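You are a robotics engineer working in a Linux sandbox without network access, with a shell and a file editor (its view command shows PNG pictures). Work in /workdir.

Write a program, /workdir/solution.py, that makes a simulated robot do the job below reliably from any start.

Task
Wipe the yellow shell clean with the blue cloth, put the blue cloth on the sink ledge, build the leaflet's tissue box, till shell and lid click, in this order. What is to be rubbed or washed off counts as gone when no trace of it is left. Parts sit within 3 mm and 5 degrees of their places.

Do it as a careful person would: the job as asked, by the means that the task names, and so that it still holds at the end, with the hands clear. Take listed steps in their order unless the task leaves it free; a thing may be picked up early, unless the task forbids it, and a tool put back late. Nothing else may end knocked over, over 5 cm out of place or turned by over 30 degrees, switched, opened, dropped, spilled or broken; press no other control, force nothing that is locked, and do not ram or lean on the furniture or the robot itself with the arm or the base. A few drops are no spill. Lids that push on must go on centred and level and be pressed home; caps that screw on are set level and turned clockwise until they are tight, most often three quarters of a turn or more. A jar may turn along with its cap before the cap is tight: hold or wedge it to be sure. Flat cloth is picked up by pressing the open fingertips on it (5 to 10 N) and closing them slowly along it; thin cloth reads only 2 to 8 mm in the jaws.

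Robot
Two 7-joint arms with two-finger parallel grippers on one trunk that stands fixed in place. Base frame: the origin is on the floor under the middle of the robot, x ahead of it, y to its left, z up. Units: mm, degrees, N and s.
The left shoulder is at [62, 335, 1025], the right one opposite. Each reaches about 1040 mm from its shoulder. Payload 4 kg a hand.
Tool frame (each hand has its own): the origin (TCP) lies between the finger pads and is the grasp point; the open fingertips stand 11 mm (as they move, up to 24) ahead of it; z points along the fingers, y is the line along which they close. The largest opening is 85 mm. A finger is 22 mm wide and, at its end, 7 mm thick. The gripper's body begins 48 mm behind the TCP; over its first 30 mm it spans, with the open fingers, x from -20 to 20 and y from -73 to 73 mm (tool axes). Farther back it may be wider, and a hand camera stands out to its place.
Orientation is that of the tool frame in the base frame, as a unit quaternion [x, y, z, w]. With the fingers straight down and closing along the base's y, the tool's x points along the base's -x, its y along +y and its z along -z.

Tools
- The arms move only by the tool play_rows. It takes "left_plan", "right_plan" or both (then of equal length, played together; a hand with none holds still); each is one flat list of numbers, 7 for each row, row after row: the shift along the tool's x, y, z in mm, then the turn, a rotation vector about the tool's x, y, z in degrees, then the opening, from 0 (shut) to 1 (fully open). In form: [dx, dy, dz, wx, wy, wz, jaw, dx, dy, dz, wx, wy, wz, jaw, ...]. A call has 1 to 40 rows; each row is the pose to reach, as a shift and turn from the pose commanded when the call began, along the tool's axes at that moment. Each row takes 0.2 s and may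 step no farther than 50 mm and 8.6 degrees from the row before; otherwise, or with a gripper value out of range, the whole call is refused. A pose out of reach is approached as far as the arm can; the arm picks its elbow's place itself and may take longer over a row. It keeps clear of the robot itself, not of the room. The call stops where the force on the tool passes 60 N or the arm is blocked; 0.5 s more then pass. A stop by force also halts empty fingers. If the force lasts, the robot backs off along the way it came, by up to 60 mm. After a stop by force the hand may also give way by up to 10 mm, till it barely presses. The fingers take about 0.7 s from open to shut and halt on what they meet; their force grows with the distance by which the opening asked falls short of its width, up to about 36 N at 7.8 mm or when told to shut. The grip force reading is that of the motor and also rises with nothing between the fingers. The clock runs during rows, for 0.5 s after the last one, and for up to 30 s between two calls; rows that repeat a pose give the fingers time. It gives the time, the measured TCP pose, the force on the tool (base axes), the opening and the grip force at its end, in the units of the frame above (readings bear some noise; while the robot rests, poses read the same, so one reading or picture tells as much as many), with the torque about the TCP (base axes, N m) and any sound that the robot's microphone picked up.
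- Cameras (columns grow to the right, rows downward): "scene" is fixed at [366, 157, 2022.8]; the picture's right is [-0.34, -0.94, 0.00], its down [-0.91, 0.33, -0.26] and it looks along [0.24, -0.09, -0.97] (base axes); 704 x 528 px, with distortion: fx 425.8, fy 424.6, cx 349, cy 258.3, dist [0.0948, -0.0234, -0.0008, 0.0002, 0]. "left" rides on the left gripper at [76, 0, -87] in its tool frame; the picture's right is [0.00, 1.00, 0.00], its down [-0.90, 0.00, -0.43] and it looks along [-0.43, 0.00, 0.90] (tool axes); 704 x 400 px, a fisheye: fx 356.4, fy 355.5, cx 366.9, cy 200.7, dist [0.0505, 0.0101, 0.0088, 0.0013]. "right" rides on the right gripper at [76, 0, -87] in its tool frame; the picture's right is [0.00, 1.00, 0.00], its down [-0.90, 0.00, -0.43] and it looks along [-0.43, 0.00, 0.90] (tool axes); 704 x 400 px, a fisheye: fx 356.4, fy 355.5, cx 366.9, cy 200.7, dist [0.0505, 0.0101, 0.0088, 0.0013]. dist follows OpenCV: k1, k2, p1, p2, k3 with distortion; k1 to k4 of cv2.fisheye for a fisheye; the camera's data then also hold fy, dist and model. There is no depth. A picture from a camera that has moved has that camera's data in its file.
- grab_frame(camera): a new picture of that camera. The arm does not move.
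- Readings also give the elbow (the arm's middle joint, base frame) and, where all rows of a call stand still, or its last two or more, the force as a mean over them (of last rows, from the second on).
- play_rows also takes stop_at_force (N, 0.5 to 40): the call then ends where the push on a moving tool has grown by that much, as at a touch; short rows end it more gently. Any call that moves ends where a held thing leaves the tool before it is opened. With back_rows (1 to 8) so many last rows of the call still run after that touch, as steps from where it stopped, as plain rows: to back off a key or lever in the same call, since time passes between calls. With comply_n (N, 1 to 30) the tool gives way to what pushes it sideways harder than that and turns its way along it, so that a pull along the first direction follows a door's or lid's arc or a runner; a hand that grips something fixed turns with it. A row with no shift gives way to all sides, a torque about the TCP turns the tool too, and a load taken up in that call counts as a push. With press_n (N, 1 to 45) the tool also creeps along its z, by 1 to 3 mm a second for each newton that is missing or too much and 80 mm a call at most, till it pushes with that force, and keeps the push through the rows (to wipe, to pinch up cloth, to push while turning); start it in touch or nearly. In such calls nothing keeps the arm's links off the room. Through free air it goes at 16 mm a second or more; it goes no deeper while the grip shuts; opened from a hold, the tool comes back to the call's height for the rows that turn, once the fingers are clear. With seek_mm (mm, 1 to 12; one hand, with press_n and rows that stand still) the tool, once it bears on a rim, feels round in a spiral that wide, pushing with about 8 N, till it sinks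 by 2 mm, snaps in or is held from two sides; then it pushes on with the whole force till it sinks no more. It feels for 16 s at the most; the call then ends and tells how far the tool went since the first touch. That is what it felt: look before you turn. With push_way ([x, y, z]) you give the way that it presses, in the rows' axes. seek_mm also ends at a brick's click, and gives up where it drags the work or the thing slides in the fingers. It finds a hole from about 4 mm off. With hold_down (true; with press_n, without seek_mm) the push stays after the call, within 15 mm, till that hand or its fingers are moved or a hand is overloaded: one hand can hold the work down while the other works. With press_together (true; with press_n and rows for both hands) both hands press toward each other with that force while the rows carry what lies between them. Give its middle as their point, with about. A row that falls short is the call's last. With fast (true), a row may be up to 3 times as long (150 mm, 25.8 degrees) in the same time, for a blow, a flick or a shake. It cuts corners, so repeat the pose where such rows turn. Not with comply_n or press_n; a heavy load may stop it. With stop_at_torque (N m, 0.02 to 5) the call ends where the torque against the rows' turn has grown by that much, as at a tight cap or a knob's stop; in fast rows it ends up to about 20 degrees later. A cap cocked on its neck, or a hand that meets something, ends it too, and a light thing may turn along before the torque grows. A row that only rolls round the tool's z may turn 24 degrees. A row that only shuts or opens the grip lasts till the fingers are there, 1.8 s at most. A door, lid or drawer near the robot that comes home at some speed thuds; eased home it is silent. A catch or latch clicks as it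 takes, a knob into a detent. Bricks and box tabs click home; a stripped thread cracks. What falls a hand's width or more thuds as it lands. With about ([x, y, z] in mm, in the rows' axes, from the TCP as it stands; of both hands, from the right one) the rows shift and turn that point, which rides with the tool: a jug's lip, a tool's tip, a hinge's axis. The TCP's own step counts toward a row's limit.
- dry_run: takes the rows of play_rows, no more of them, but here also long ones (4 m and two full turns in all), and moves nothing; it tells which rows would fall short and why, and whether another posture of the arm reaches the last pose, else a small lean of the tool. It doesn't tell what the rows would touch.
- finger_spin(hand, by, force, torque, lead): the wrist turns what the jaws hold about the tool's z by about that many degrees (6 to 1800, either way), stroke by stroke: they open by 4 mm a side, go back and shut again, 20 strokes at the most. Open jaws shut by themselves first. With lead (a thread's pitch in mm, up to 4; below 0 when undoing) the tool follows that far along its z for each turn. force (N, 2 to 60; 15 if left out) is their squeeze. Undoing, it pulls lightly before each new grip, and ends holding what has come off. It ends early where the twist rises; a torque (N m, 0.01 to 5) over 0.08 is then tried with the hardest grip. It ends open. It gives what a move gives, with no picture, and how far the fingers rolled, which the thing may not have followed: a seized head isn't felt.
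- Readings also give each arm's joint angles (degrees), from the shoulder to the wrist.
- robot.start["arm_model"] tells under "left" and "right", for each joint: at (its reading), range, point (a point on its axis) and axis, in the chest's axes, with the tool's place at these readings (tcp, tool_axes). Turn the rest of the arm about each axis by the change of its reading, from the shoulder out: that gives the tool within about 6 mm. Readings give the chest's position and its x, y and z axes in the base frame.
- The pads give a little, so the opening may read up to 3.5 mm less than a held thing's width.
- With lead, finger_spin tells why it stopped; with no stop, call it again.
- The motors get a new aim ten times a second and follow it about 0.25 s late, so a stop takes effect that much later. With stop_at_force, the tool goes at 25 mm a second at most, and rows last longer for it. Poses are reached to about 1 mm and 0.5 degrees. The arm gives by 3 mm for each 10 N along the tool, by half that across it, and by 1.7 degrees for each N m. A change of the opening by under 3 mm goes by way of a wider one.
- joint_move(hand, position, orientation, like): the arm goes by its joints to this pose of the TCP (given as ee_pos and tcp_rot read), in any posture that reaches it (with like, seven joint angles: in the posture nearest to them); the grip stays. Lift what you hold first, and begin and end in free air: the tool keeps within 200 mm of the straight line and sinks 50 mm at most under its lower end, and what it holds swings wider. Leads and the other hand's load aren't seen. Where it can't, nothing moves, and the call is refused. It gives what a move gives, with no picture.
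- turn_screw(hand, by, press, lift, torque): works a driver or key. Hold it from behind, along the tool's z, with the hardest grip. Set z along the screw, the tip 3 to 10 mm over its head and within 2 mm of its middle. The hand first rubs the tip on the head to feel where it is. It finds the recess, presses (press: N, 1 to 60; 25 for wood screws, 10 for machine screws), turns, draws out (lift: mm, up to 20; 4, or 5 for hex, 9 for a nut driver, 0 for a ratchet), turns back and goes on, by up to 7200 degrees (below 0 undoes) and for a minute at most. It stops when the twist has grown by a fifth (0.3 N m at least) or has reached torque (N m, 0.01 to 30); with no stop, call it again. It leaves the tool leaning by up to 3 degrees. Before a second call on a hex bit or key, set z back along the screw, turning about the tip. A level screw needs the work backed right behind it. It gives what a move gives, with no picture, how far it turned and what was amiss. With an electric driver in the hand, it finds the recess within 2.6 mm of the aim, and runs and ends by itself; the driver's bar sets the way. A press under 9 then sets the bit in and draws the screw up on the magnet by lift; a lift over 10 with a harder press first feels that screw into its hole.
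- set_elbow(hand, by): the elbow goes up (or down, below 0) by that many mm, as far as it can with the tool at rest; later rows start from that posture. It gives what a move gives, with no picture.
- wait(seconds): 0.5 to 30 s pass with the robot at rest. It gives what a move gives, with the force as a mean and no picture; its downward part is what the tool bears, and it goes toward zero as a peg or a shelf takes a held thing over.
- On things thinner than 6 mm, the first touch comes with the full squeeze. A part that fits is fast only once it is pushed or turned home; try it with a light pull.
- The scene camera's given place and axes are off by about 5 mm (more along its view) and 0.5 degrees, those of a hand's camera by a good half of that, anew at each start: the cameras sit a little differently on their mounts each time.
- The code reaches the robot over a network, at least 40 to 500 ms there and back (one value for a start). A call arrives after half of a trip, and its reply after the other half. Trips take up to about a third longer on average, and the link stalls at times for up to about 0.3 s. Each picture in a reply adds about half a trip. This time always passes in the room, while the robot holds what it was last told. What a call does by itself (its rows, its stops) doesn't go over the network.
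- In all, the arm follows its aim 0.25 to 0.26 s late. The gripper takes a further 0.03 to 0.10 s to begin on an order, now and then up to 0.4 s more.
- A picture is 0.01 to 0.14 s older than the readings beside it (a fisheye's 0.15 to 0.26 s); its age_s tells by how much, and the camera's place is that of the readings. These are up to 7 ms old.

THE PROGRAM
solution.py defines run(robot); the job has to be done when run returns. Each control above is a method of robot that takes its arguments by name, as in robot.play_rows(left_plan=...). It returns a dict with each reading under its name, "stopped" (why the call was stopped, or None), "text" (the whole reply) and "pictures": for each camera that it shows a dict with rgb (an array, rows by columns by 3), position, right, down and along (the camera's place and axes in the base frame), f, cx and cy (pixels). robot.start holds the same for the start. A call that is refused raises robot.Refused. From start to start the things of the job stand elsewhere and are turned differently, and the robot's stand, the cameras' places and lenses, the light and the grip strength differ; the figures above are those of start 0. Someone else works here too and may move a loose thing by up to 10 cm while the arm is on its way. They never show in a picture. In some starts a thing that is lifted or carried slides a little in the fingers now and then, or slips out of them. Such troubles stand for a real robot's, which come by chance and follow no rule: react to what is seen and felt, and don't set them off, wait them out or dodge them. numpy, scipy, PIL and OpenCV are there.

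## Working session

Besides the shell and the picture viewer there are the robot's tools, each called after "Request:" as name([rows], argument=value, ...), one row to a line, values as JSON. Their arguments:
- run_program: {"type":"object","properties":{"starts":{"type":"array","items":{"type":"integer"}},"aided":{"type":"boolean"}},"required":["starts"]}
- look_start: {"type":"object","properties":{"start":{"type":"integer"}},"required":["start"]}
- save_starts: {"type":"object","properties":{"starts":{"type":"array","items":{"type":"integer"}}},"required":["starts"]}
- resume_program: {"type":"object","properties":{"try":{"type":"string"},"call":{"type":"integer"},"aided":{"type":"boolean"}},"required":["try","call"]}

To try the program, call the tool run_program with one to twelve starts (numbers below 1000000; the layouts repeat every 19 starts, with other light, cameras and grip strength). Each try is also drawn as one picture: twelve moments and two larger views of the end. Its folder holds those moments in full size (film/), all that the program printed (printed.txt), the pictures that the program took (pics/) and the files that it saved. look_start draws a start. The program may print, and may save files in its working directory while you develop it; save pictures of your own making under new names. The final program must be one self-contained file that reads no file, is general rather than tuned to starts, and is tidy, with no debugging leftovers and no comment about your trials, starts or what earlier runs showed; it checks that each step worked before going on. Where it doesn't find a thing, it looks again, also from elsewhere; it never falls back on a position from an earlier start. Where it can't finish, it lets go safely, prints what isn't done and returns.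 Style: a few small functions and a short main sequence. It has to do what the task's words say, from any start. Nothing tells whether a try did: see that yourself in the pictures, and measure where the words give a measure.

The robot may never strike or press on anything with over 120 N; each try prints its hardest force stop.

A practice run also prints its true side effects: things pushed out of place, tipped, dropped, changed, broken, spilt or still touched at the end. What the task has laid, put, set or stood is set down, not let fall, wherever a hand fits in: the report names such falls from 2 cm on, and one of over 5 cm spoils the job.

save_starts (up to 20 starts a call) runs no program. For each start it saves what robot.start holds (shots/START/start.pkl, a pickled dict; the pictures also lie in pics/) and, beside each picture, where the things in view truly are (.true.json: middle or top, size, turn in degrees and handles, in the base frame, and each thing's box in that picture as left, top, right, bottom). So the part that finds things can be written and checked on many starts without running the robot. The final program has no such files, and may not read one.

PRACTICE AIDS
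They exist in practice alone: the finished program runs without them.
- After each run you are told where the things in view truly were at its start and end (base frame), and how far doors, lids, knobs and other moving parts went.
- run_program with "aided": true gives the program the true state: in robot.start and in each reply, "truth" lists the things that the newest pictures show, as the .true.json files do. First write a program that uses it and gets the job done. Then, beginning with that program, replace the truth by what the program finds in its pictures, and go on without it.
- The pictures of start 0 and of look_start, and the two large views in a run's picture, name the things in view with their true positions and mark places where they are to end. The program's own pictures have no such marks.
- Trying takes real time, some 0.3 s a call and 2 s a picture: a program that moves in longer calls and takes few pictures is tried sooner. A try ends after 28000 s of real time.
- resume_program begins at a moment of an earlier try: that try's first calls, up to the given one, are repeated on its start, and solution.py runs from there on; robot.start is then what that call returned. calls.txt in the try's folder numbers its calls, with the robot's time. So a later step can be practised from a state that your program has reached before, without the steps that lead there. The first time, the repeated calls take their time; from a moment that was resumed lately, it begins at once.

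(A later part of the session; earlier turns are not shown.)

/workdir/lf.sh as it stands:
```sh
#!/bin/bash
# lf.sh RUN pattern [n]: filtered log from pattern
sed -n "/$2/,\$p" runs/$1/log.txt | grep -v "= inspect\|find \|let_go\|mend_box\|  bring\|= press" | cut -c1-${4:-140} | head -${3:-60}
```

```bash
cd /workdir; for n in 8 10 15; do echo == $n; ./lf.sh 028_start$n "fit_in frame" 200 | grep -v "= spot\|feel touch\|~stop\|seated\|= insert" | cut -c1-110 | sed '/fit_in shell/q' | head -42; done
```

```text
== 8
 213.2 #102  fit_in frame 0
 233.2 #114    = locate frame err [-0.2 -0.6  0.4] yaw -0.3 tilt 0.0/0 ag [0.91, 0.83]
 250.8 #125    = grasp L w 56.3 lean 0
 267.5 #130    = check_hold err [-0.4 -0.1  1.8] yaw 0.0 tilt 0.4/0 ag 0.77
 279.1 #135   FLIP frame
 279.1 #135    hand_over frame (462,73,850|-120)
 303.3 #147      = locate frame_ derr [ -0.1  -0.5 -12.6] (462,71,837|-120) tilt 0.0/0 ag [0.74, 0.82]
 324.0 #160      = grasp L w 55.8 lean 0
 325.8 #161        ~MOVED frame [462.0, 72.0, 859.0] -> [462.0, 72.0, 882.0] yaw 60.0 60.0 tilt 0 tcp [441.  3
 330.8 #162        ~MOVED frame [462.0, 72.0, 882.0] -> [606.0, 17.0, 1081.0] yaw 60.0 -86.0 tilt 90 tcp [ 606
 332.3 #164      = check_hold derr [  0.2 -13.2   1.6] (606,-4,1083|90) tilt 90.2/90 ag 0.77
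 358.1 #177      = grasp R w 56.4 lean 90
 373.8 #184     = check_hold err [-0.4  0.6 14.4] yaw 0.0 tilt 0.4/180 ag 0.89
 388.5 #189   FLIPPED 180
 388.5 #189   !! Setback fit_in it slipped out of the fingers w [85.6, 85.0]
 404.7 #196  fit_in frame 1
 415.1 #202   stage frame (555,-25,908|52) 
 432.5 #207        ~MOVED frame [463.0, 74.0, 858.0] -> [449.0, 48.0, 858.0] yaw 60.0 60.0 tilt 180 tcp [490. 
 434.0 #209     !! Setback locate it is not where it was w [85.6, 85.0]
 478.9 #228  fit_in frame 2
 490.0 #234   stage frame (555,-25,908|52) 
 509.8 #241      = locate frame err [-0.4  0.4 14.8] yaw 0.2 tilt 0.0/180 ag [0.86, 0.84]
 509.8 #241     hand_over frame (672,-122,850|-135)
 538.3 #254       = locate frame_ derr [-0.4  0.2  0.2] (449,48,850|60) tilt 0.0/180 ag [0.84, 0.74]
 561.9 #269       = grasp L w 56.0 lean 0
 563.7 #270         ~MOVED frame [448.0, 48.0, 859.0] -> [447.0, 48.0, 886.0] yaw 60.0 60.0 tilt 180 tcp [467.
 572.2 #271         ~MOVED frame [447.0, 48.0, 886.0] -> [608.0, 9.0, 1080.0] yaw 60.0 7.0 tilt 90 tcp [ 608. 
 573.8 #273       = check_hold derr [0.  1.1 0.3] (608,2,1080|-89) tilt 89.4/90 ag 0.85
 598.2 #285       = grasp R w 55.7 lean 91
 613.0 #292      = check_hold err [ 1.5 -0.2  1.8] yaw -0.2 tilt 4.7/4 ag 0.86
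 651.0 #309    = locate frame err [-0.2 -0.4  0.6] yaw -0.0 tilt 0.0/0 ag [0.79, 0.71]
 673.6 #323    = grasp R w 56.0 lean 0
 681.1 #328    = check_hold err [0.2 0.  1.6] yaw 0.3 tilt 0.4/0 ag 0.76
 715.7 #351  fit_in shell 0
== 10
 343.0 #155  fit_in frame 0
 365.4 #167    = locate frame err [-0.5 -0.1  0.2] yaw 0.3 tilt 0.0/0 ag [0.94, 0.76]
 385.6 #178    = grasp L w 56.0 lean 0
 395.2 #182    = check_hold err [ 0.4 -0.2  1.4] yaw 0.4 tilt 0.5/0 ag 0.68
 408.0 #187   FLIP frame
 408.0 #187    hand_over frame (645,123,850|150)
 408.0 #187     stage frame_ (655,0,1082|90) [R]
 422.4 #193        = locate frame_ derr [  0.2   0.6 -12.5] (645,122,837|150) tilt 0.0/0 ag [0.9, 0.66]
 440.3 #203        = grasp L w 56.4 lean 0
 442.2 #204          ~MOVED frame [646.0, 123.0, 859.0] -> [645.0, 122.0, 882.0] yaw 150.0 150.0 tilt 0 tcp [6
 444.6 #205          ~MOVED frame [645.0, 122.0, 882.0] -> [613.0, 140.0, 996.0] yaw 150.0 150.0 tilt 0 tcp [ 
 446.4 #207        = check_hold derr [  0.2   0.7 -14.3] (613,141,973|150) tilt 0.0/0 ag 0.75
 451.7 #208          ~MOVED frame [613.0, 140.0, 996.0] -> [616.0, 136.0, 905.0] yaw 150.0 150.0 tilt 0 tcp [5
 455.2 #209          ~MOVED frame [616.0, 136.0, 905.0] -> [613.0, 137.0, 861.0] yaw 150.0 150.0 tilt 0 tcp [5
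 456.5 #210          ~MOVED frame [613.0, 137.0, 861.0] -> [614.0, 138.0, 858.0] yaw 150.0 150.0 tilt 0 tcp [5
 488.1 #225      = locate frame_ derr [  0.2  -0.2 -12.9] (614,138,837|150) tilt 0.0/0 ag [0.88, 0.71]
 517.1 #241        ~MOVED frame [614.0, 138.0, 858.0] -> [632.0, 158.0, 859.0] yaw 150.0 149.0 tilt 0 tcp [586
 517.1 #241     !! Setback grasp the grasp missed w [85.3, 0.0]
 540.3 #251  fit_in frame 1
 573.9 #269    = locate frame err [-0.1 -0.5  1.4] yaw 0.5 tilt 0.0/0 ag [0.91, 0.72]
 602.5 #285    = grasp L w 56.1 lean 0
 610.5 #290    = check_hold err [-0.4  0.2  1.4] yaw 0.2 tilt 0.4/0 ag 0.7
 655.3 #317  fit_in shell 0
== 15
 208.6 #111  fit_in frame 0
 228.0 #123    = locate frame err [0.1 0.  1.2] yaw 0.0 tilt 0.0/0 ag [0.94, 0.82]
 243.0 #133    = grasp L w 56.2 lean 0
 245.6 #134      ~SLID frame [ 0.7 -0.8 27.1] tilt 0 tcp (410,389,918|90) w 0.0
 245.6 #134   !! Setback fit_in it slipped out of the fingers w [0.0, 85.6]
 258.0 #143  fit_in frame 1
 296.9 #163    = locate frame err [ 0.2 -0.4  1.3] yaw 0.5 tilt 0.0/0 ag [0.94, 0.75]
 313.2 #174    = grasp L w 55.6 lean 0
 321.6 #178    = check_hold err [-0.5 -0.8  1.6] yaw 0.2 tilt 0.6/0 ag 0.78
 332.5 #183   FLIP frame
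 332.5 #183    hand_over frame (510,99,850|165)
 351.1 #195      = locate frame_ derr [ -0.4  -0.7 -12.4] (511,99,837|165) tilt 0.0/0 ag [0.84, 0.67]
 365.5 #205      = grasp L w 56.2 lean 0
 367.2 #206        ~MOVED frame [511.0, 98.0, 859.0] -> [510.0, 99.0, 884.0] yaw 164.0 164.0 tilt 0 tcp [471. 
 372.6 #207        ~MOVED frame [510.0, 99.0, 884.0] -> [531.0, -28.0, 868.0] yaw 164.0 154.0 tilt 171 tcp [ 5
 372.6 #207     !! Setback hand_over it slipped out of the fingers w [0.0, 85.6]
 418.0 #230  fit_in frame 2
 427.1 #236   stage frame (495,-131,908|114) 
 444.4 #243      = locate frame err [-1.1  0.1 14.6] yaw 0.1 tilt 9.4/171 ag [0.74, 0.81]
 454.4 #250      = grasp R w 0.0 lean 9
 456.0 #251        ~SLID frame [-0.5  5.1 27.6] tilt 171 tcp (487,-6,939|64) w 0.0
 456.0 #251     !! Setback bring it slipped out of the fingers w [85.3, 0.0]
 468.0 #260  fit_in frame 3
 488.2 #272    fit_in pack 1
 513.6 #285      = locate pack err [0.4 0.3 1.1] yaw 0.3 tilt 0.0/0 ag [0.94, 0.87]
 537.7 #301      = grasp L w 57.4 lean 0
 542.5 #305      = check_hold err [0.6 0.5 1.1] yaw -0.2 tilt 0.4/0 ag 0.87
 569.0 #323   stage frame (495,-130,908|114) 
 586.5 #330      = locate frame err [-1.4  0.  14.5] yaw 0.2 tilt 9.3/171 ag [0.73, 0.85]
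 602.5 #341      = grasp R w 0.0 lean 9
 604.2 #342        ~SLID frame [-0.3  4.8 28.2] tilt 171 tcp (488,-6,939|64) w 0.0
 604.2 #342     !! Setback bring it slipped out of the fingers w [84.8, 0.0]
 645.2 #363  fit_in frame 4
 656.1 #369   stage frame (496,-130,908|114) 
 669.7 #375      = locate frame err [-1.2 -0.1 14.3] yaw 0.0 tilt 9.5/171 ag [0.7, 0.79]
 684.4 #385      = grasp R w 0.0 lean 10
 686.2 #386        ~SLID frame [-0.3  5.5 29.3] tilt 171 tcp (487,-6,940|64) w 0.0
 686.2 #386     !! Setback bring it slipped out of the fingers w [84.8, 0.0]
 697.8 #395  fit_in frame 5
 708.0 #401   stage frame (495,-131,908|114) 
 721.6 #407      = locate frame err [-1.4 -0.4 15. ] yaw 0.1 tilt 9.5/171 ag [0.72, 0.8]
 744.7 #423      = grasp R w 0.0 lean 10
```

```bash
cd /workdir; ls; wc -l src/*.py; cat mk.sh
```

```text
dev
lf.sh
lg.sh
mk.sh
pics
runs
shots
sm.sh
solution.py
src
src_016
src_021
src_024
src_026
start0
v
  236 src/a_parts.py
  241 src/b_vision.py
  159 src/c_arm.py
  717 src/d_job.py
 1353 total
#!/bin/bash
# mk.sh [extra files]: builds solution.py
cd /workdir; { cat src/a_parts.py; echo; cat src/b_vision.py; echo; cat src/c_arm.py; echo; cat src/d_job.py; for f in "$@"; do cat dev/$f.py; done; } > solution.py; python3 -c "import solution"
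```

```bash
cd /workdir; cat src/a_parts.py src/b_vision.py
```

```text
"""Wipe the shell, lay the cloth on the sink ledge and build the slim tissue box.

Poses are 4 x 4 matrices in the base frame, in mm and degrees. A part's origin is the middle
of its underside and its x runs along it; on base and shell, +x is the pot's end.
"""
import contextlib
import copy
import itertools
import re

import cv2
import numpy as np
from numpy.linalg import inv, norm
from scipy.spatial.transform import Rotation

COUNTER = 850.0
DOWN = np.diag([1.0, -1.0, -1.0, 1.0])


class Setback(Exception):
    """A step did not work; a fresh look and another try may mend it."""

    def __init__(self, reason, dropped_at=None):
        super().__init__(reason)
        self.dropped_at = dropped_at


class GiveUp(Exception):
    """A step failed in all of its tries."""


# ---------------------------------------------------------------- geometry

def shift(x=0.0, y=0.0, z=0.0):
    pose = np.eye(4)
    pose[:3, 3] = x, y, z
    return pose


def turn(x=0.0, y=0.0, z=0.0):
    pose = np.eye(4)
    pose[:3, :3] = cv2.Rodrigues(np.radians([x, y, z]))[0]
    return pose


def nudge(numbers):
    return shift(*numbers[:3]) @ turn(*numbers[3:])


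def rotvec(pose):
    return Rotation.from_matrix(pose[:3, :3]).as_rotvec(degrees=True)


def yaw_of(pose):
    return np.degrees(np.arctan2(pose[1, 0] - pose[0, 1], pose[0, 0] + pose[1, 1]))


def tilt_of(pose):
    return np.degrees(np.arccos(np.clip(pose[2, 2], -1, 1)))


def levelled(pose):
    return shift(*pose[:3, 3]) @ turn(z=yaw_of(pose))


def on_counter(pose):
    return shift(*pose[:2, 3], COUNTER) @ turn(z=yaw_of(pose))


def distance(a, b):
    return norm(a[:3, 3] - b[:3, 3])


def apply(poses, points):
    return points @ np.swapaxes(poses[..., :3, :3], -1, -2) + poses[..., None, :3, 3]


def grid(*axes):
    return np.stack(np.meshgrid(*axes, indexing='ij'), -1).astype(float)


def level_poses(rows):
    """One pose for each row of x, y, z and yaw."""
    poses = np.tile(np.eye(4), (len(rows), 1, 1))
    poses[:, :3, 3] = rows[:, :3]
    poses[:, :3, :3] = Rotation.from_euler('z', rows[:, 3:], degrees=True).as_matrix()
    return poses


def fingertip(opening):
    """How far the fingertips stand ahead of the TCP."""
    return np.interp(opening, [17, 35, 51, 68, 85], [24.3, 23.1, 20.6, 16.8, 11])


# ---------------------------------------------------------------- the parts

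# The normals of the two faces that meet at an edge, each as (upward, outward). An edge shows
# where just one of them faces the camera, so that RIM and HOLE always do.
TOP, FOOT, INNER_FOOT = ((1, 0), (0, 1)), ((-1, 0), (0, 1)), ((-1, 0), (0, -1))
RIM, HOLE = ((1, 0), (-1, 0.05)), ((1, 0), (-1, -0.05))


def edge(corners, z, kind=RIM):
    """Points on a level line that runs anticlockwise: place, direction and both normals."""
    corners = np.c_[corners, np.full(len(corners), float(z))]
    along = np.r_[0, np.cumsum(norm(np.diff(corners, axis=0), axis=1))]
    count = max(int(along[-1] / 4), 1)
    steps = (np.arange(count) + 0.5) * along[-1] / count
    before, place, after = (np.stack([np.interp(steps + d, along, c) for c in corners.T], 1)
                            for d in (-0.3, 0, 0.3))
    direction = (after - before) / norm(after - before, axis=1, keepdims=True)
    normals = [out * np.cross(direction, [0, 0, 1]) + [0, 0, up] for up, out in kind]
    return np.stack([place, direction, *normals], 1)


def oblong(length, width, radius=0.1):
    angle = np.radians(np.arange(0, 360, 90)[:, None] + np.linspace(0, 90, 9))
    x = np.c_[[1, -1, -1, 1]] * (length / 2 - radius) + radius * np.cos(angle)
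    y = np.c_[[1, 1, -1, -1]] * (width / 2 - radius) + radius * np.sin(angle)
    return np.c_[x.ravel(), y.ravel()][np.r_[:36, 0]]


def oval(length, width, x=0):
    angle = np.radians(np.arange(0, 361, 6))
    return np.c_[x + length / 2 * np.cos(angle), width / 2 * np.sin(angle)]


def upright(edges):
    """Stands level edges up in the plane of x and z."""
    return edges[..., [0, 2, 1]]


def barrel(radius, heights):
    """The sides of an upright cylinder."""
    spoke = lambda angle: turn(z=angle)[:3, 0]
    return np.array([[radius * spoke(a) + [0, 0, z], [0, 0, 1], spoke(a - 9), spoke(a + 9)]
                     for a in range(0, 360, 18) for z in heights])


class Grip:
    """A way to hold a part, fingers down, with the TCP at a point of it or at its mirror image.

    width: what the jaws then read.  jaws: their opening to take and to leave the part.
    """

    def __init__(self, point, width, jaws, yaw=0):
        self.width, self.jaws = width, jaws
        self.holds = [turn(z=side) @ shift(*point) @ turn(z=yaw + flip) @ DOWN
                      for side in ((0, 180) if point[1] or yaw else (0,)) for flip in (0, 180)]


class Part:
    """What a part looks like, how it is held and where it belongs in the box.

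    colour: its chroma at the points of patch.  sign: edges that only its +x end has.
    grip: how it is built in.  pinch: how it is taken out of a tight or slanting place.
    spins: turns that leave it the same.  mouth: how far above its seat it can catch.
    """

    def __init__(self, name, size, colour, patch, edges, grip, pinch=None, seat=None,
                 mouth=0, spins=(0, 180), yaws=range(0, 180, 9), sign=None, clicks=False):
        self.name, self.size, self.colour = name, np.array(size, float), np.array(colour)
        self.patch, self.edges = patch[::max(len(patch) // 12, 1)], np.concatenate(edges)
        self.grip, self.pinch = grip, pinch or grip
        self.seat, self.mouth, self.clicks = seat, mouth, clicks
        self.spins, self.yaws, self.sign = spins, yaws, sign
        self.body = grid(*(np.linspace(-s / 2, s / 2, int(s / 20) + 2) for s in size[:2]),
                         [0, size[2]]).reshape(-1, 3)
        self.room = [(-self.size / 2 - (20, 45, 300), self.size / 2 + (20, 45, 300))]
        self.twin = self.tipping = self.lift = None

    def grip_at(self, hold):
        return self.grip if any(hold is usual for usual in self.grip.holds) else self.pinch

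    def fallen(self, colour, edges, grip):
        """Makes the part's twin: the same thing lying on its side, with its top toward +x."""
        width, depth, height = self.size
        tipping = shift(-height / 2, 0, depth / 2) @ turn(y=90) @ turn(z=90)
        tip = lambda e: e @ tipping[:3, :3].T + np.outer([1, 0, 0, 0], tipping[:3, 3])
        self.twin = Part(self.name, (height, width, depth), colour, tip(self.patch),
                         [tip(e) for e in (self.edges, *edges)], grip, spins=(0,), yaws=range(0, 360, 9))
        self.twin.twin, self.twin.tipping = self, tipping
        return self.twin

    def overturned(self, lift, grip, pinch):
        """Makes a flat part's twin: it lies upside down and looks the same, but higher by lift."""
        rise = np.outer([1, 0, 0, 0], [0, 0, lift])
        self.twin = Part(self.name, self.size, self.colour, self.patch + rise, [self.edges + rise], grip, pinch)
        self.twin.twin, self.twin.tipping, self.lift = self, shift(z=self.size[2]) @ turn(x=180), lift


DIVIDER_OUTLINE = [(32.4, 14), (32.4, 50.5), (20, 50.5), (19.7, 67), (17, 70),
                   (-17, 70), (-19.7, 67), (-20, 50.5), (-32.4, 50.5), (-32.4, 14)]
BASE = Part('green base', (209, 81, 18), (-0.62, -0.33), edge(oblong(185, 55), 12),
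            [edge(oblong(208.6, 80.7, 12.7), 17.9, TOP)],
            Grip((0, 38.7, 32), 3.5, (26, 16)), seat=shift(), spins=(0,),
            sign=np.concatenate([edge(oval(38.6, 38.6, 75.5), 10.3),
                                 edge([(47.5, -20), (47.5, 20)], 10.3)]))
PACK = Part('tissue pack', (136, 57, 52), (-0.19, 0.03), edge(oblong(115, 40), 52),
            [edge(oblong(134.1, 55, 5.2), 49.4), edge(oval(86.9, 22.8), 52.1, HOLE)],
            Grip((0, 0, 38), 57, (85, 68)), seat=shift(-23.3, 0, 6), mouth=5)
FRAME = Part('steel frame', (132, 56, 17), (0.03, -0.04), edge(oblong(122, 42), 3),
             [edge(oblong(131.7, 55.1), 2.5)]
             + [edge(side * np.array([(45, 14.2), (-45, 14.2)]), 2.6, HOLE) for side in (-1, 1)],
             Grip((0, 0, 17), 56, (70, 66)), Grip((55, 0, 28), 2, (20, 16), 90), seat=shift(-23.3, 0, 58))
SHELL = Part('yellow shell', (200, 72, 78), (0.13, -0.38), edge(oblong(197, 69, 6), 78),
             [edge(oblong(199.9, 71.7, 8.1), 77.5), edge(oblong(194.2, 65.9, 5.2), 78, HOLE),
              edge(oblong(199.4, 71.4, 8), 0, FOOT), edge(oblong(194, 66, 5), 0, INNER_FOOT)],
             Grip((0, 0, 55), 72, (85, 85)), Grip((0, 34.5, 60), 3.5, (26, 16)),
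             seat=shift(0, 0, 6), mouth=12, spins=(0,), clicks=True,
             sign=np.concatenate([upright(edge([(x, 12), (x, 68)], y))
                                  for x in (47.3, 56.4) for y in (-28, 28)]))
DIVIDER = Part('green divider', (65, 3, 70), (-0.33, -0.33), upright(edge(oblong(30, 24) + (0, 48), 0)),
               [upright(edge(DIVIDER_OUTLINE, 1.4, TOP)), upright(edge(DIVIDER_OUTLINE, -1.4, FOOT))],
               Grip((0, 0, 78), 3, (20, 7)), seat=shift(51.8, 0, 6) @ turn(z=90), mouth=78)
POT = Part('toothpick pot', (34, 34, 94), (0.65, -0.15), edge(oval(24, 24), 87),
           [edge(oval(33.5, 33.5), 90.5, TOP), edge(oval(34.2, 34.2), 72.6, FOOT),
            edge(oval(33.3, 33.3), 1, FOOT), barrel(16.8, range(10, 90, 10))],
           Grip((0, 0, 90), 34, (42, 39)), seat=shift(75.5, 0, 6), mouth=5,
           spins=range(0, 360, 30), yaws=[0])
LID = Part('quilted lid', (150, 72, 14), (0.05, -0.115), edge(oblong(120, 48), 14),
           [edge(oblong(149.7, 72.1, 7.7), 13.4, TOP), edge(oblong(149.8, 71.6, 7.7), 5.8, FOOT),
            edge(oblong(86, 23.3, 11.6), 13.4, HOLE)],
           Grip((0, 0, 22), 72, (85, 85)), Grip((0, 23.8, 28), 24, (38, 34)),
           seat=shift(-25, 0, 78), mouth=6, clicks=True)
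FALLEN_POT = POT.fallen(POT.colour, [], Grip((-12, 0, 27), 34, (56, 48)))
FALLEN_DIVIDER = DIVIDER.fallen(BASE.colour,
                                [upright(edge([(-32.4, 14), (-32.4, 0), (32.4, 0), (32.4, 14)], 0))],
                                Grip((-7, 0, 15), 65, (76, 74)))
FRAME.overturned(14.5, Grip((40, 0, 29), 56, (70, 66)), Grip((0, 21, 34), 13.5, (26, 22)))
LID.overturned(-5.8, Grip((40, 0, 17), 72, (85, 85)), Grip((0, 23.8, 24), 24, (38, 34)))
PARTS = (BASE, PACK, FRAME, SHELL, DIVIDER, POT, LID)
CLOTH = 'blue cloth'
ON_BOARD = (DIVIDER, LID, FRAME)


# ---------------------------------------------------------------- seeing

def chroma(rgb):
    log = np.log(rgb.astype(np.float32) + 25)
    return log[..., ::2] - log[..., 1:2]


def likeness(colour, wanted):
    return np.exp(-((colour - wanted) ** 2).sum(-1) / (0.04 + 0.45 * norm(wanted)) ** 2)


class Camera:
    """A hand's camera: its pose on the tool and the chroma that it gives to the grey counter."""

    def __init__(self, picture, tool):
        pose = shift(*picture['position'])
        u, _, v = np.linalg.svd(np.array([picture[k] for k in ('right', 'down', 'along')]).T)
        pose[:3, :3] = u @ v
        self.mount, self.white = inv(tool) @ pose, np.zeros(2, np.float32)


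class View:
    """A picture from a hand's fisheye camera. Pixels are complex: column + 1j * row."""

    def __init__(self, picture, camera, tool, opening):
        self.camera, self.tool = camera, tool
        self.rgb = cv2.GaussianBlur(picture['rgb'].astype(np.float32), (0, 0), 0.7)
        self.focus = picture['f'], 1j * picture['fy'], picture['cx'] + 1j * picture['cy']
        self.lens = np.r_[picture['dist'][::-1], 1].tolist()
        self.clear = np.zeros(self.rgb.shape[:2], np.uint8)
        self.clear[3:-3, 3:-3] = 1
        inner, tip = opening / 2 - 1, fingertip(opening) + 1
        finger = (inner, tip), (inner + 10, tip), (inner, -45), (opening / 4 + 55, -45)
        for side in (-1, 1):
            self.hide(apply(tool, np.array([(x, side * y, z) for x in (-12, 12) for y, z in finger])))

    def hide(self, points):
        """Leaves out of account what lies behind a body with these corners."""
        pixels = self.project(points)
        cv2.fillConvexPoly(self.clear, cv2.convexHull(np.int32(np.c_[pixels.real, pixels.imag])), 0)

    def without(self, bodies):
        view = copy.copy(self)
        view.clear = self.clear.copy()
        for points in bodies:
            view.hide(points)
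        return view

    def project(self, points):
        seen = apply(inv(self.tool @ self.camera.mount), points).astype(np.float32)
        x, y, z = np.moveaxis(seen, -1, 0)
        radius = np.hypot(x, y) + 1e-6
        angle = np.minimum(np.arctan2(radius, z), 1.5)
        scale = angle / radius * np.polyval(self.lens, angle ** 2)
        return scale * x * self.focus[0] + scale * y * self.focus[1] + self.focus[2]

    def shows(self, points):
        return lookup(self.clear, self.project(points)).mean()

    def colours(self, pixels):
        return cv2.remap(self.rgb, np.float32(pixels.real), np.float32(pixels.imag),
                         cv2.INTER_CUBIC, borderMode=cv2.BORDER_REPLICATE).clip(0)

    def tinted(self, rgb, colour):
        return likeness(chroma(rgb) - self.camera.white, colour)

    def trace(self, edges, poses):
        """Where edges fall in the picture, their normals there, and which of them show."""
        pixels = self.project(apply(poses, edges[:, 0]))
        way = self.project(apply(poses, edges[:, 0] + edges[:, 1])) - pixels
        sight = apply(inv(poses), (self.tool @ self.camera.mount)[None, :3, 3]) - edges[:, 0]
        outline = (sight * edges[:, 2]).sum(-1) * (sight * edges[:, 3]).sum(-1) < 0
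        return pixels, 1j * way / (abs(way) + 1e-9), outline & (lookup(self.clear, pixels) > 0)

    def grain(self, blur):
        """The direction of the picture's edges about each pixel, as a doubled angle."""
        tones = np.dstack([chroma(self.rgb), 0.6 * np.log(self.rgb.mean(2) + 30)])
        slope = (cv2.Sobel(tones, -1, 1, 0) + 1j * cv2.Sobel(tones, -1, 0, 1)) / 8
        square = (slope ** 2).sum(-1)
        square /= abs(square) + 0.02 ** 2
        soft = cv2.GaussianBlur(np.dstack([square.real, square.imag, abs(square)]), (0, 0), blur)
        return (soft[..., 0] + 1j * soft[..., 1]) / (soft[..., 2] + 0.5 / blur)

    def match(self, part, pose, reach):
        """The picture's edge next to each edge point of the part, with a weight for each."""
        pixels, normal, shown = self.trace(part.edges, pose)
        outside = self.project(apply(pose, part.edges[:, [0, 2, 3]].sum(1))) - pixels
        normal *= np.where((outside * normal.conj()).real < 0, -1, 1)
        steps = np.arange(-2 * reach - 2, 2 * reach + 2.1, 0.25)
        profile = sum(self.colours(pixels[:, None] + normal[:, None] * (steps + aside))
                      for aside in (-1j, 0, 1j)) / 3
        change = profile[:, 11:-5] - profile[:, 5:-11]
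        slope = norm(change - 0.6 * change.mean(2, keepdims=True), axis=2) / self.rgb.mean()
        tint, steps = self.tinted(profile, part.colour), steps[8:-8]
        peak = (slope > np.roll(slope, 1, 1)) & (slope >= np.roll(slope, -1, 1))
        peak[:, [0, -1]] = False
        merit = (peak * slope / (slope + 0.08) * (0.15 + (tint[:, :-16] - tint[:, 16:]).clip(0))
                 * np.exp(-0.5 * (steps / reach) ** 2))
        best = np.clip(merit.argmax(1), 1, len(steps) - 2)
        before, top, after = (slope[np.arange(len(best)), best + i] for i in (-1, 0, 1))
        fine = np.clip((after - before) / np.maximum(2 * top - before - after, 1e-9), -1, 1) / 8
        weight = shown * merit.any(1) * np.clip(top / 0.03 - 0.5, 0, 1)
        return pixels + normal * (steps[best] + fine), normal, weight


def lookup(image, pixels):
    rows = np.clip(pixels.imag + 0.5, 0, image.shape[0] - 1).astype(int)
    return image[rows, np.clip(pixels.real + 0.5, 0, image.shape[1] - 1).astype(int)]


# How far a fit may shift and turn a part along and about its own axes, then the camera.
SLIDING = (30, 30, 0, 0, 0, 20)
LEVEL = (30, 30, 5, 0, 0, 20)
LOOSE = (30, 30, 8, 6, 6, 20)
HELD = (1.5, 0.3, 5, 0, 1.5, 0.3)
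MOUNT = (5, 5, 10, 1, 1, 1)


def fit(part, views, guess, freedom, reaches=(6, 4, 2.5, 1.5, 1)):
    """Lays the part's edges on those of the pictures; twelve freedoms also calibrate the camera."""
    camera, mount = views[0].camera, views[0].camera.mount
    free = np.flatnonzero(freedom)
    stiffness = np.array(freedom, float)[free] ** -2
    numbers = np.zeros(12)

    def errors(numbers, found):
        camera.mount = mount @ nudge(numbers[6:])
        points = apply(guess @ nudge(numbers[:6]), part.edges[:, 0])
        return np.concatenate([((view.project(points) - pixels) * normal.conj()).real * weight
                               for view, (pixels, normal, weight) in zip(views, found)])

    for reach in reaches:
        found = [view.match(part, guess @ nudge(numbers[:6]), reach) for view in views]
        error = errors(numbers, found)
        slopes = np.stack([(errors(numbers + d, found) - error) / 0.05
                           for d in 0.05 * np.eye(12)[free]], 1)
        for _ in range(3):
            trust = slopes.T / (1 + (2.5 * error / reach) ** 2)
            numbers[free] -= np.linalg.solve(trust @ slopes + np.diag(stiffness),
                                             trust @ error + stiffness * numbers[free])
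            error = errors(numbers, found)
    return guess @ nudge(numbers[:6])


def agreement(part, views, pose):
    """The share of the part's edges that the pictures bear out; its ends count as much as its sides."""
    kinds = np.array([abs(part.edges[:, 1, 0]) > 0.7, abs(part.edges[:, 1, 0]) <= 0.7], float)
    borne_out, shown = 1, 4
    for view in views:
        pixels, _, visible = view.trace(part.edges, pose)
        found, _, weight = view.match(part, pose, 1.5)
        borne_out += kinds @ (weight * (abs(found - pixels) < 1.2))
        shown += kinds @ visible
    return np.sqrt(np.prod(borne_out / shown))


def best_fit(part, views, guesses, freedom):
    fits = [fit(part, views, guess, freedom) for guess in guesses]
    return max(fits, key=lambda pose: agreement(part, views, pose))


def along_grain(edges, views, poses, blur):
    """How well edges follow the pictures' grain, for each of many poses."""
    total, count = np.zeros((2, len(poses)))
    for view in views:
        grain = view.grain(blur)
        for chunk in np.array_split(np.arange(len(poses)), len(poses) // 2000 + 1):
            pixels, normal, shown = view.trace(edges, poses[chunk])
            total[chunk] += (shown * (lookup(grain, pixels) * normal.conj() ** 2).real).sum(1)
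            count[chunk] += shown.sum(1)
    return total / (count + 8)


def in_colour(part, views, poses, blur):
    """How well the pictures show the part's colour, for each of many poses."""
    total, count = np.zeros((2, len(poses)))
    points = apply(poses, part.patch[:, 0])
    for view in views:
        tint = cv2.dilate(view.tinted(view.rgb, part.colour), np.ones((blur + 1, blur + 1)))
        pixels = view.project(points)
        total += lookup(view.clear * tint, pixels).sum(1)
        count += lookup(view.clear, pixels).sum(1)
    return total / (count + 2)


def search(part, views, low, high, heights):
    """The likeliest pose of a part between two corners of the counter, from coarse to fine."""
    rows = grid(*(np.arange(a, b, 10) for a, b in zip(low, high)), heights, part.yaws).reshape(-1, 4)
    edges = part.edges if part.name == POT.name else part.edges[::len(part.edges) // 56 + 1]
    dice = np.random.default_rng(0)
    rounds = (5, (9, 9, 1, 8), 200, 4), (3, (12, 12, 1, 15), 60, 2), (2, (25, 25, 20, 45), 6, 0)
    for blur, cell, keep, spread in rounds:
        colour = in_colour(part, views, level_poses(rows), blur)
        rows, colour = (a[np.argsort(-colour)[:15000]] for a in (rows, colour))
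        rows = rows[np.argsort(-along_grain(edges, views, level_poses(rows), blur) * np.sqrt(colour))]
        rows = rows[np.sort(np.unique(rows // cell, axis=0, return_index=True)[1])[:keep]]
        if spread:
            rows = np.repeat(rows, 30, 0) + dice.normal(size=(30 * keep, 4)) * spread * [1, 1, 0, 0.8]
    slants = (-18, 0, 18) if part is FALLEN_DIVIDER else (0,)
    guesses = [pose @ turn(y=slant) for pose in level_poses(rows) for slant in slants]
    return best_fit(part, views, guesses, LOOSE)


def oriented(part, views, pose):
    """The pose, turned so that the base's ring or the shell's grooves are at +x."""
    if part.sign is None:
        return pose
    both = np.array([pose, pose @ turn(z=180)])
    return both[along_grain(part.sign, views, both, 2).argmax()]


def cloth_in(view):
    """A level pose in the thick of the blue cloth, with y along it, or None."""
    points = grid(*(c + np.arange(-400, 400, 4) for c in view.tool[:2, 3]), [COUNTER + 8])[:, :, 0]
    pixels = view.project(points)
    blue = (chroma(view.colours(pixels)) - view.camera.white)[..., 1] * lookup(view.clear, pixels)
    blue = cv2.GaussianBlur(np.float32(blue * (points[..., 1] < 100)), (0, 0), 2)
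    depth = cv2.distanceTransform(np.uint8(blue > max(blue.max() / 2, 0.12)), cv2.DIST_L2, 5)
    if depth.max() < 6.5:
        return None
    _, blobs = cv2.connectedComponents(np.uint8(depth > 2))
    blob = blobs == blobs.flat[depth.argmax()]
    across = np.linalg.eigh(np.cov(points[blob][:, :2].T))[1][:, 0]
    middle = np.average(points[blob], 0, depth[blob] ** 2)
    return shift(*middle) @ turn(z=np.degrees(np.arctan(across[1] / (across[0] + 1e-9))))


def darkness(view, points):
    """How much darker than round about, both across and upward, each point of a grid looks."""
    pixels = view.project(points)
    tone = cv2.blur(np.log(view.colours(pixels).mean(2) + 10), (1, 7))
    upward, across = (cv2.morphologyEx(tone, cv2.MORPH_BLACKHAT, np.ones(size))
                      for size in ((35, 1), (1, 17)))
    dark = np.minimum(upward, across)
    return cv2.dilate(dark * lookup(view.clear, pixels), np.ones((3, 3)))


def marks_in(views, face):
    """The points of the shell's -y wall that are dark from every side, unlike its reflections."""
    points = grid(np.arange(-88, 89), [-36], np.arange(7, 73))[:, 0]
    return points[np.min([darkness(view, apply(face, points)) for view in views], 0) > 0.11]
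```

```bash
cd /workdir; cat src/c_arm.py
```

```text
# ---------------------------------------------------------------- moving

WRIST, REACH = 309.5, 722.0      # from the TCP back to the wrist; from the shoulder to the wrist
CLEAR = COUNTER + 115            # nothing on the work area stands as high as this


class Arm:
    def __init__(self, robot, side):
        self.robot, self.side, self.reading = robot, side, robot.start
        self.sign = 1 if side == 'left' else -1
        self.shoulder = np.array([60.0, 330 * self.sign, 1025])
        self.rest = shift(380, 400 * self.sign, 1120) @ DOWN
        self.camera = Camera(robot.start['pictures'][side], self.pose)
        self.opening, self.clicks = 85, 0      # clicks: tabs heard to snap in, less those that popped out
        self.load, self.held = None, None      # what the hand carries, and its pose in the tool

    def read(self, name):
        return np.array(self.reading[f'{self.side}_{name}'], float)

    @property
    def pose(self):
        pose = shift(*self.read('ee_pos'))
        pose[:3, :3] = Rotation.from_quat(self.read('tcp_rot')).as_matrix()
        return pose

    def wrist(self, pose):
        return pose[:3, 3] - WRIST * pose[:3, 2] - self.shoulder

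    def excess(self, pose):
        """By how much a pose is out of reach."""
        return norm(self.wrist(pose)) - REACH

    def heading(self, pose):
        x, y, _ = self.wrist(pose)
        return np.degrees(np.arctan2(y, x))

    def twist(self, pose):
        """The roll of the wrist at a pose."""
        return (yaw_of(pose @ DOWN) - self.heading(pose) + 180) % 360 - 180

    def handier(self, pose):
        """The pose or its half turn, whichever twists the wrist less."""
        return min(pose, pose @ turn(z=180), key=lambda p: abs(self.twist(p)))

    def leaned(self, pose, pivot=None):
        """The pose, leaned outward about a point till it is in reach."""
        pivot = pose[:3, 3] if pivot is None else pivot[:3, 3]
        for _ in range(60):
            if self.excess(pose) <= 0:
                break
            axis = turn(z=self.heading(pose))[:3, 1]
            pose = shift(*pivot) @ turn(*-axis) @ shift(*-pivot) @ pose
        return pose

    def facing(self, point, gap, pitch=0):
        """The pose that sets the camera a gap from a point; at a pitch of 25 it looks down."""
        return self.leaned(point @ DOWN @ turn(y=pitch) @ shift(0.43 * gap - 76, 0, 87 - 0.9 * gap), point)

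    def take_reply(self, reply):
        self.reading = reply
        for sound in re.findall('snap|click|pop', ''.join(re.findall('(?m)^heard.*', reply['text']))):
            self.clicks += -1 if sound == 'pop' else 1
        if self.load and (self.read('grip_width') < 1 or 'left the tool' in (reply['stopped'] or '')):
            place = None if self.load is CLOTH else shift(*self.pose[:2, 3], COUNTER)
            self.load = None
            raise Setback('it slipped out of the fingers', place)
        return reply['stopped']

    def play(self, rows, **options):
        plan = {f'{self.side}_plan': np.ravel(rows).astype(float).tolist()}
        return self.take_reply(self.robot.play_rows(**plan, **options))

    def follow(self, goals, step=30, still=0, **options):
        """Goes through poses in straight lines; tells what stopped it, if anything."""
        start = last = self.pose
        path = []
        for goal in goals:
            offset, angles = goal[:3, 3] - last[:3, 3], rotvec(inv(last) @ goal)
            shares = np.linspace(0, 1, int(max(norm(offset) / step, norm(angles) / 8)) + 2)[1:]
            path += [shift(*offset * s) @ last @ turn(*angles * s) for s in shares]
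            last = goal
        path += [last] * still
        for i in range(0, len(path), 40):
            steps = [inv(start) @ pose for pose in path[i:i + 40]]
            stop = self.play([[*s[:3, 3], *rotvec(s), self.opening / 85] for s in steps], **options)
            if stop:
                return stop
            start = start @ steps[-1]

    def feel(self, goal, force=4, step=4):
        """Goes slowly toward a pose; tells whether it touched something on the way."""
        return bool(self.follow([goal], step, stop_at_force=force))

    def rise(self, height, step=15):
        self.follow([self.leaned(shift(z=height) @ self.pose)], step)

    def back_off(self, length):
        self.follow([self.leaned(self.pose @ shift(z=-length))], 15)

    def travel(self, goal, height=CLEAR + 25):
        """Up to a height, across and down to a pose, rolling the wrist the way that it can go."""
        def numbers(pose):
            yaw = self.heading(pose) + self.twist(pose)
            return np.r_[pose[:3, 3], rotvec(pose @ DOWN @ turn(z=-yaw))[:2], yaw]

        start, end = numbers(self.pose), numbers(goal)
        corners = [start, *(np.r_[n[:2], max(n[2], height), n[3:]] for n in (start, end)), end]
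        path = []
        for a, b in zip(corners, corners[1:]):
            count = int(np.ceil(max(norm((b - a)[:3]) / 29, norm((b - a)[3:]) / 7.5)))
            path += [self.leaned(shift(*n[:3]) @ turn(*n[3:5]) @ turn(z=n[5]) @ DOWN)
                     for n in np.linspace(a, b, count + 1)[1:]]
        if self.follow(path) or distance(self.pose, goal) > 25:
            raise Setback('the arm did not get there')

    def settle(self, goal):
        """Takes out the last millimetre that the joints' friction leaves."""
        for _ in range(6):
            offset, angles = goal[:3, 3] - self.pose[:3, 3], rotvec(inv(self.pose) @ goal)
            aside = norm(offset[:2]) + 1.5 * abs(angles[2])
            if aside < 0.5 and abs(offset[2]) < 1.5 and norm(angles) < 0.6:
                return
            self.follow([shift(*0.7 * offset) @ self.pose @ turn(*0.7 * angles)], still=3)

    def unfold(self):
        """Takes the rest pose, in the posture from which the work area is reached."""
        like = [-self.sign * self.heading(self.rest), 25, 0, 75, 0, 80, -self.sign * self.twist(self.rest)]
        self.take_reply(self.robot.joint_move(hand=self.side, position=self.rest[:3, 3].tolist(),
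                                              orientation=[1.0, 0.0, 0.0, 0.0], like=like))

    def park(self):
        if distance(self.pose, self.rest) > 30:
            self.travel(self.rest)

    def grip(self, opening):
        """Opens or shuts the jaws; gives the width that they then read."""
        self.opening, self.load = opening, None
        self.play([[0, 0, 0, 0, 0, 0, opening / 85]])
        return self.read('grip_width')

    def press(self, force):
        self.play([[0, 0, 0, 0, 0, 0, self.opening / 85]] * 5, press_n=force)

    def ease(self):
        """Takes the push off what the hand has pressed on."""
        for _ in range(4):
            push = self.read('wrist_force')[2]
            if push > 3:
                self.rise(0.35 * push)

    def look(self, pose=None):
        """A view from a pose, or from where the hand is."""
        if pose is not None:
            self.travel(pose)
        self.take_reply(self.robot.wait(seconds=0.8))
        picture = self.robot.grab_frame(camera=self.side)['pictures'][self.side]
        return View(picture, self.camera, self.pose, float(self.read('grip_width')))
```

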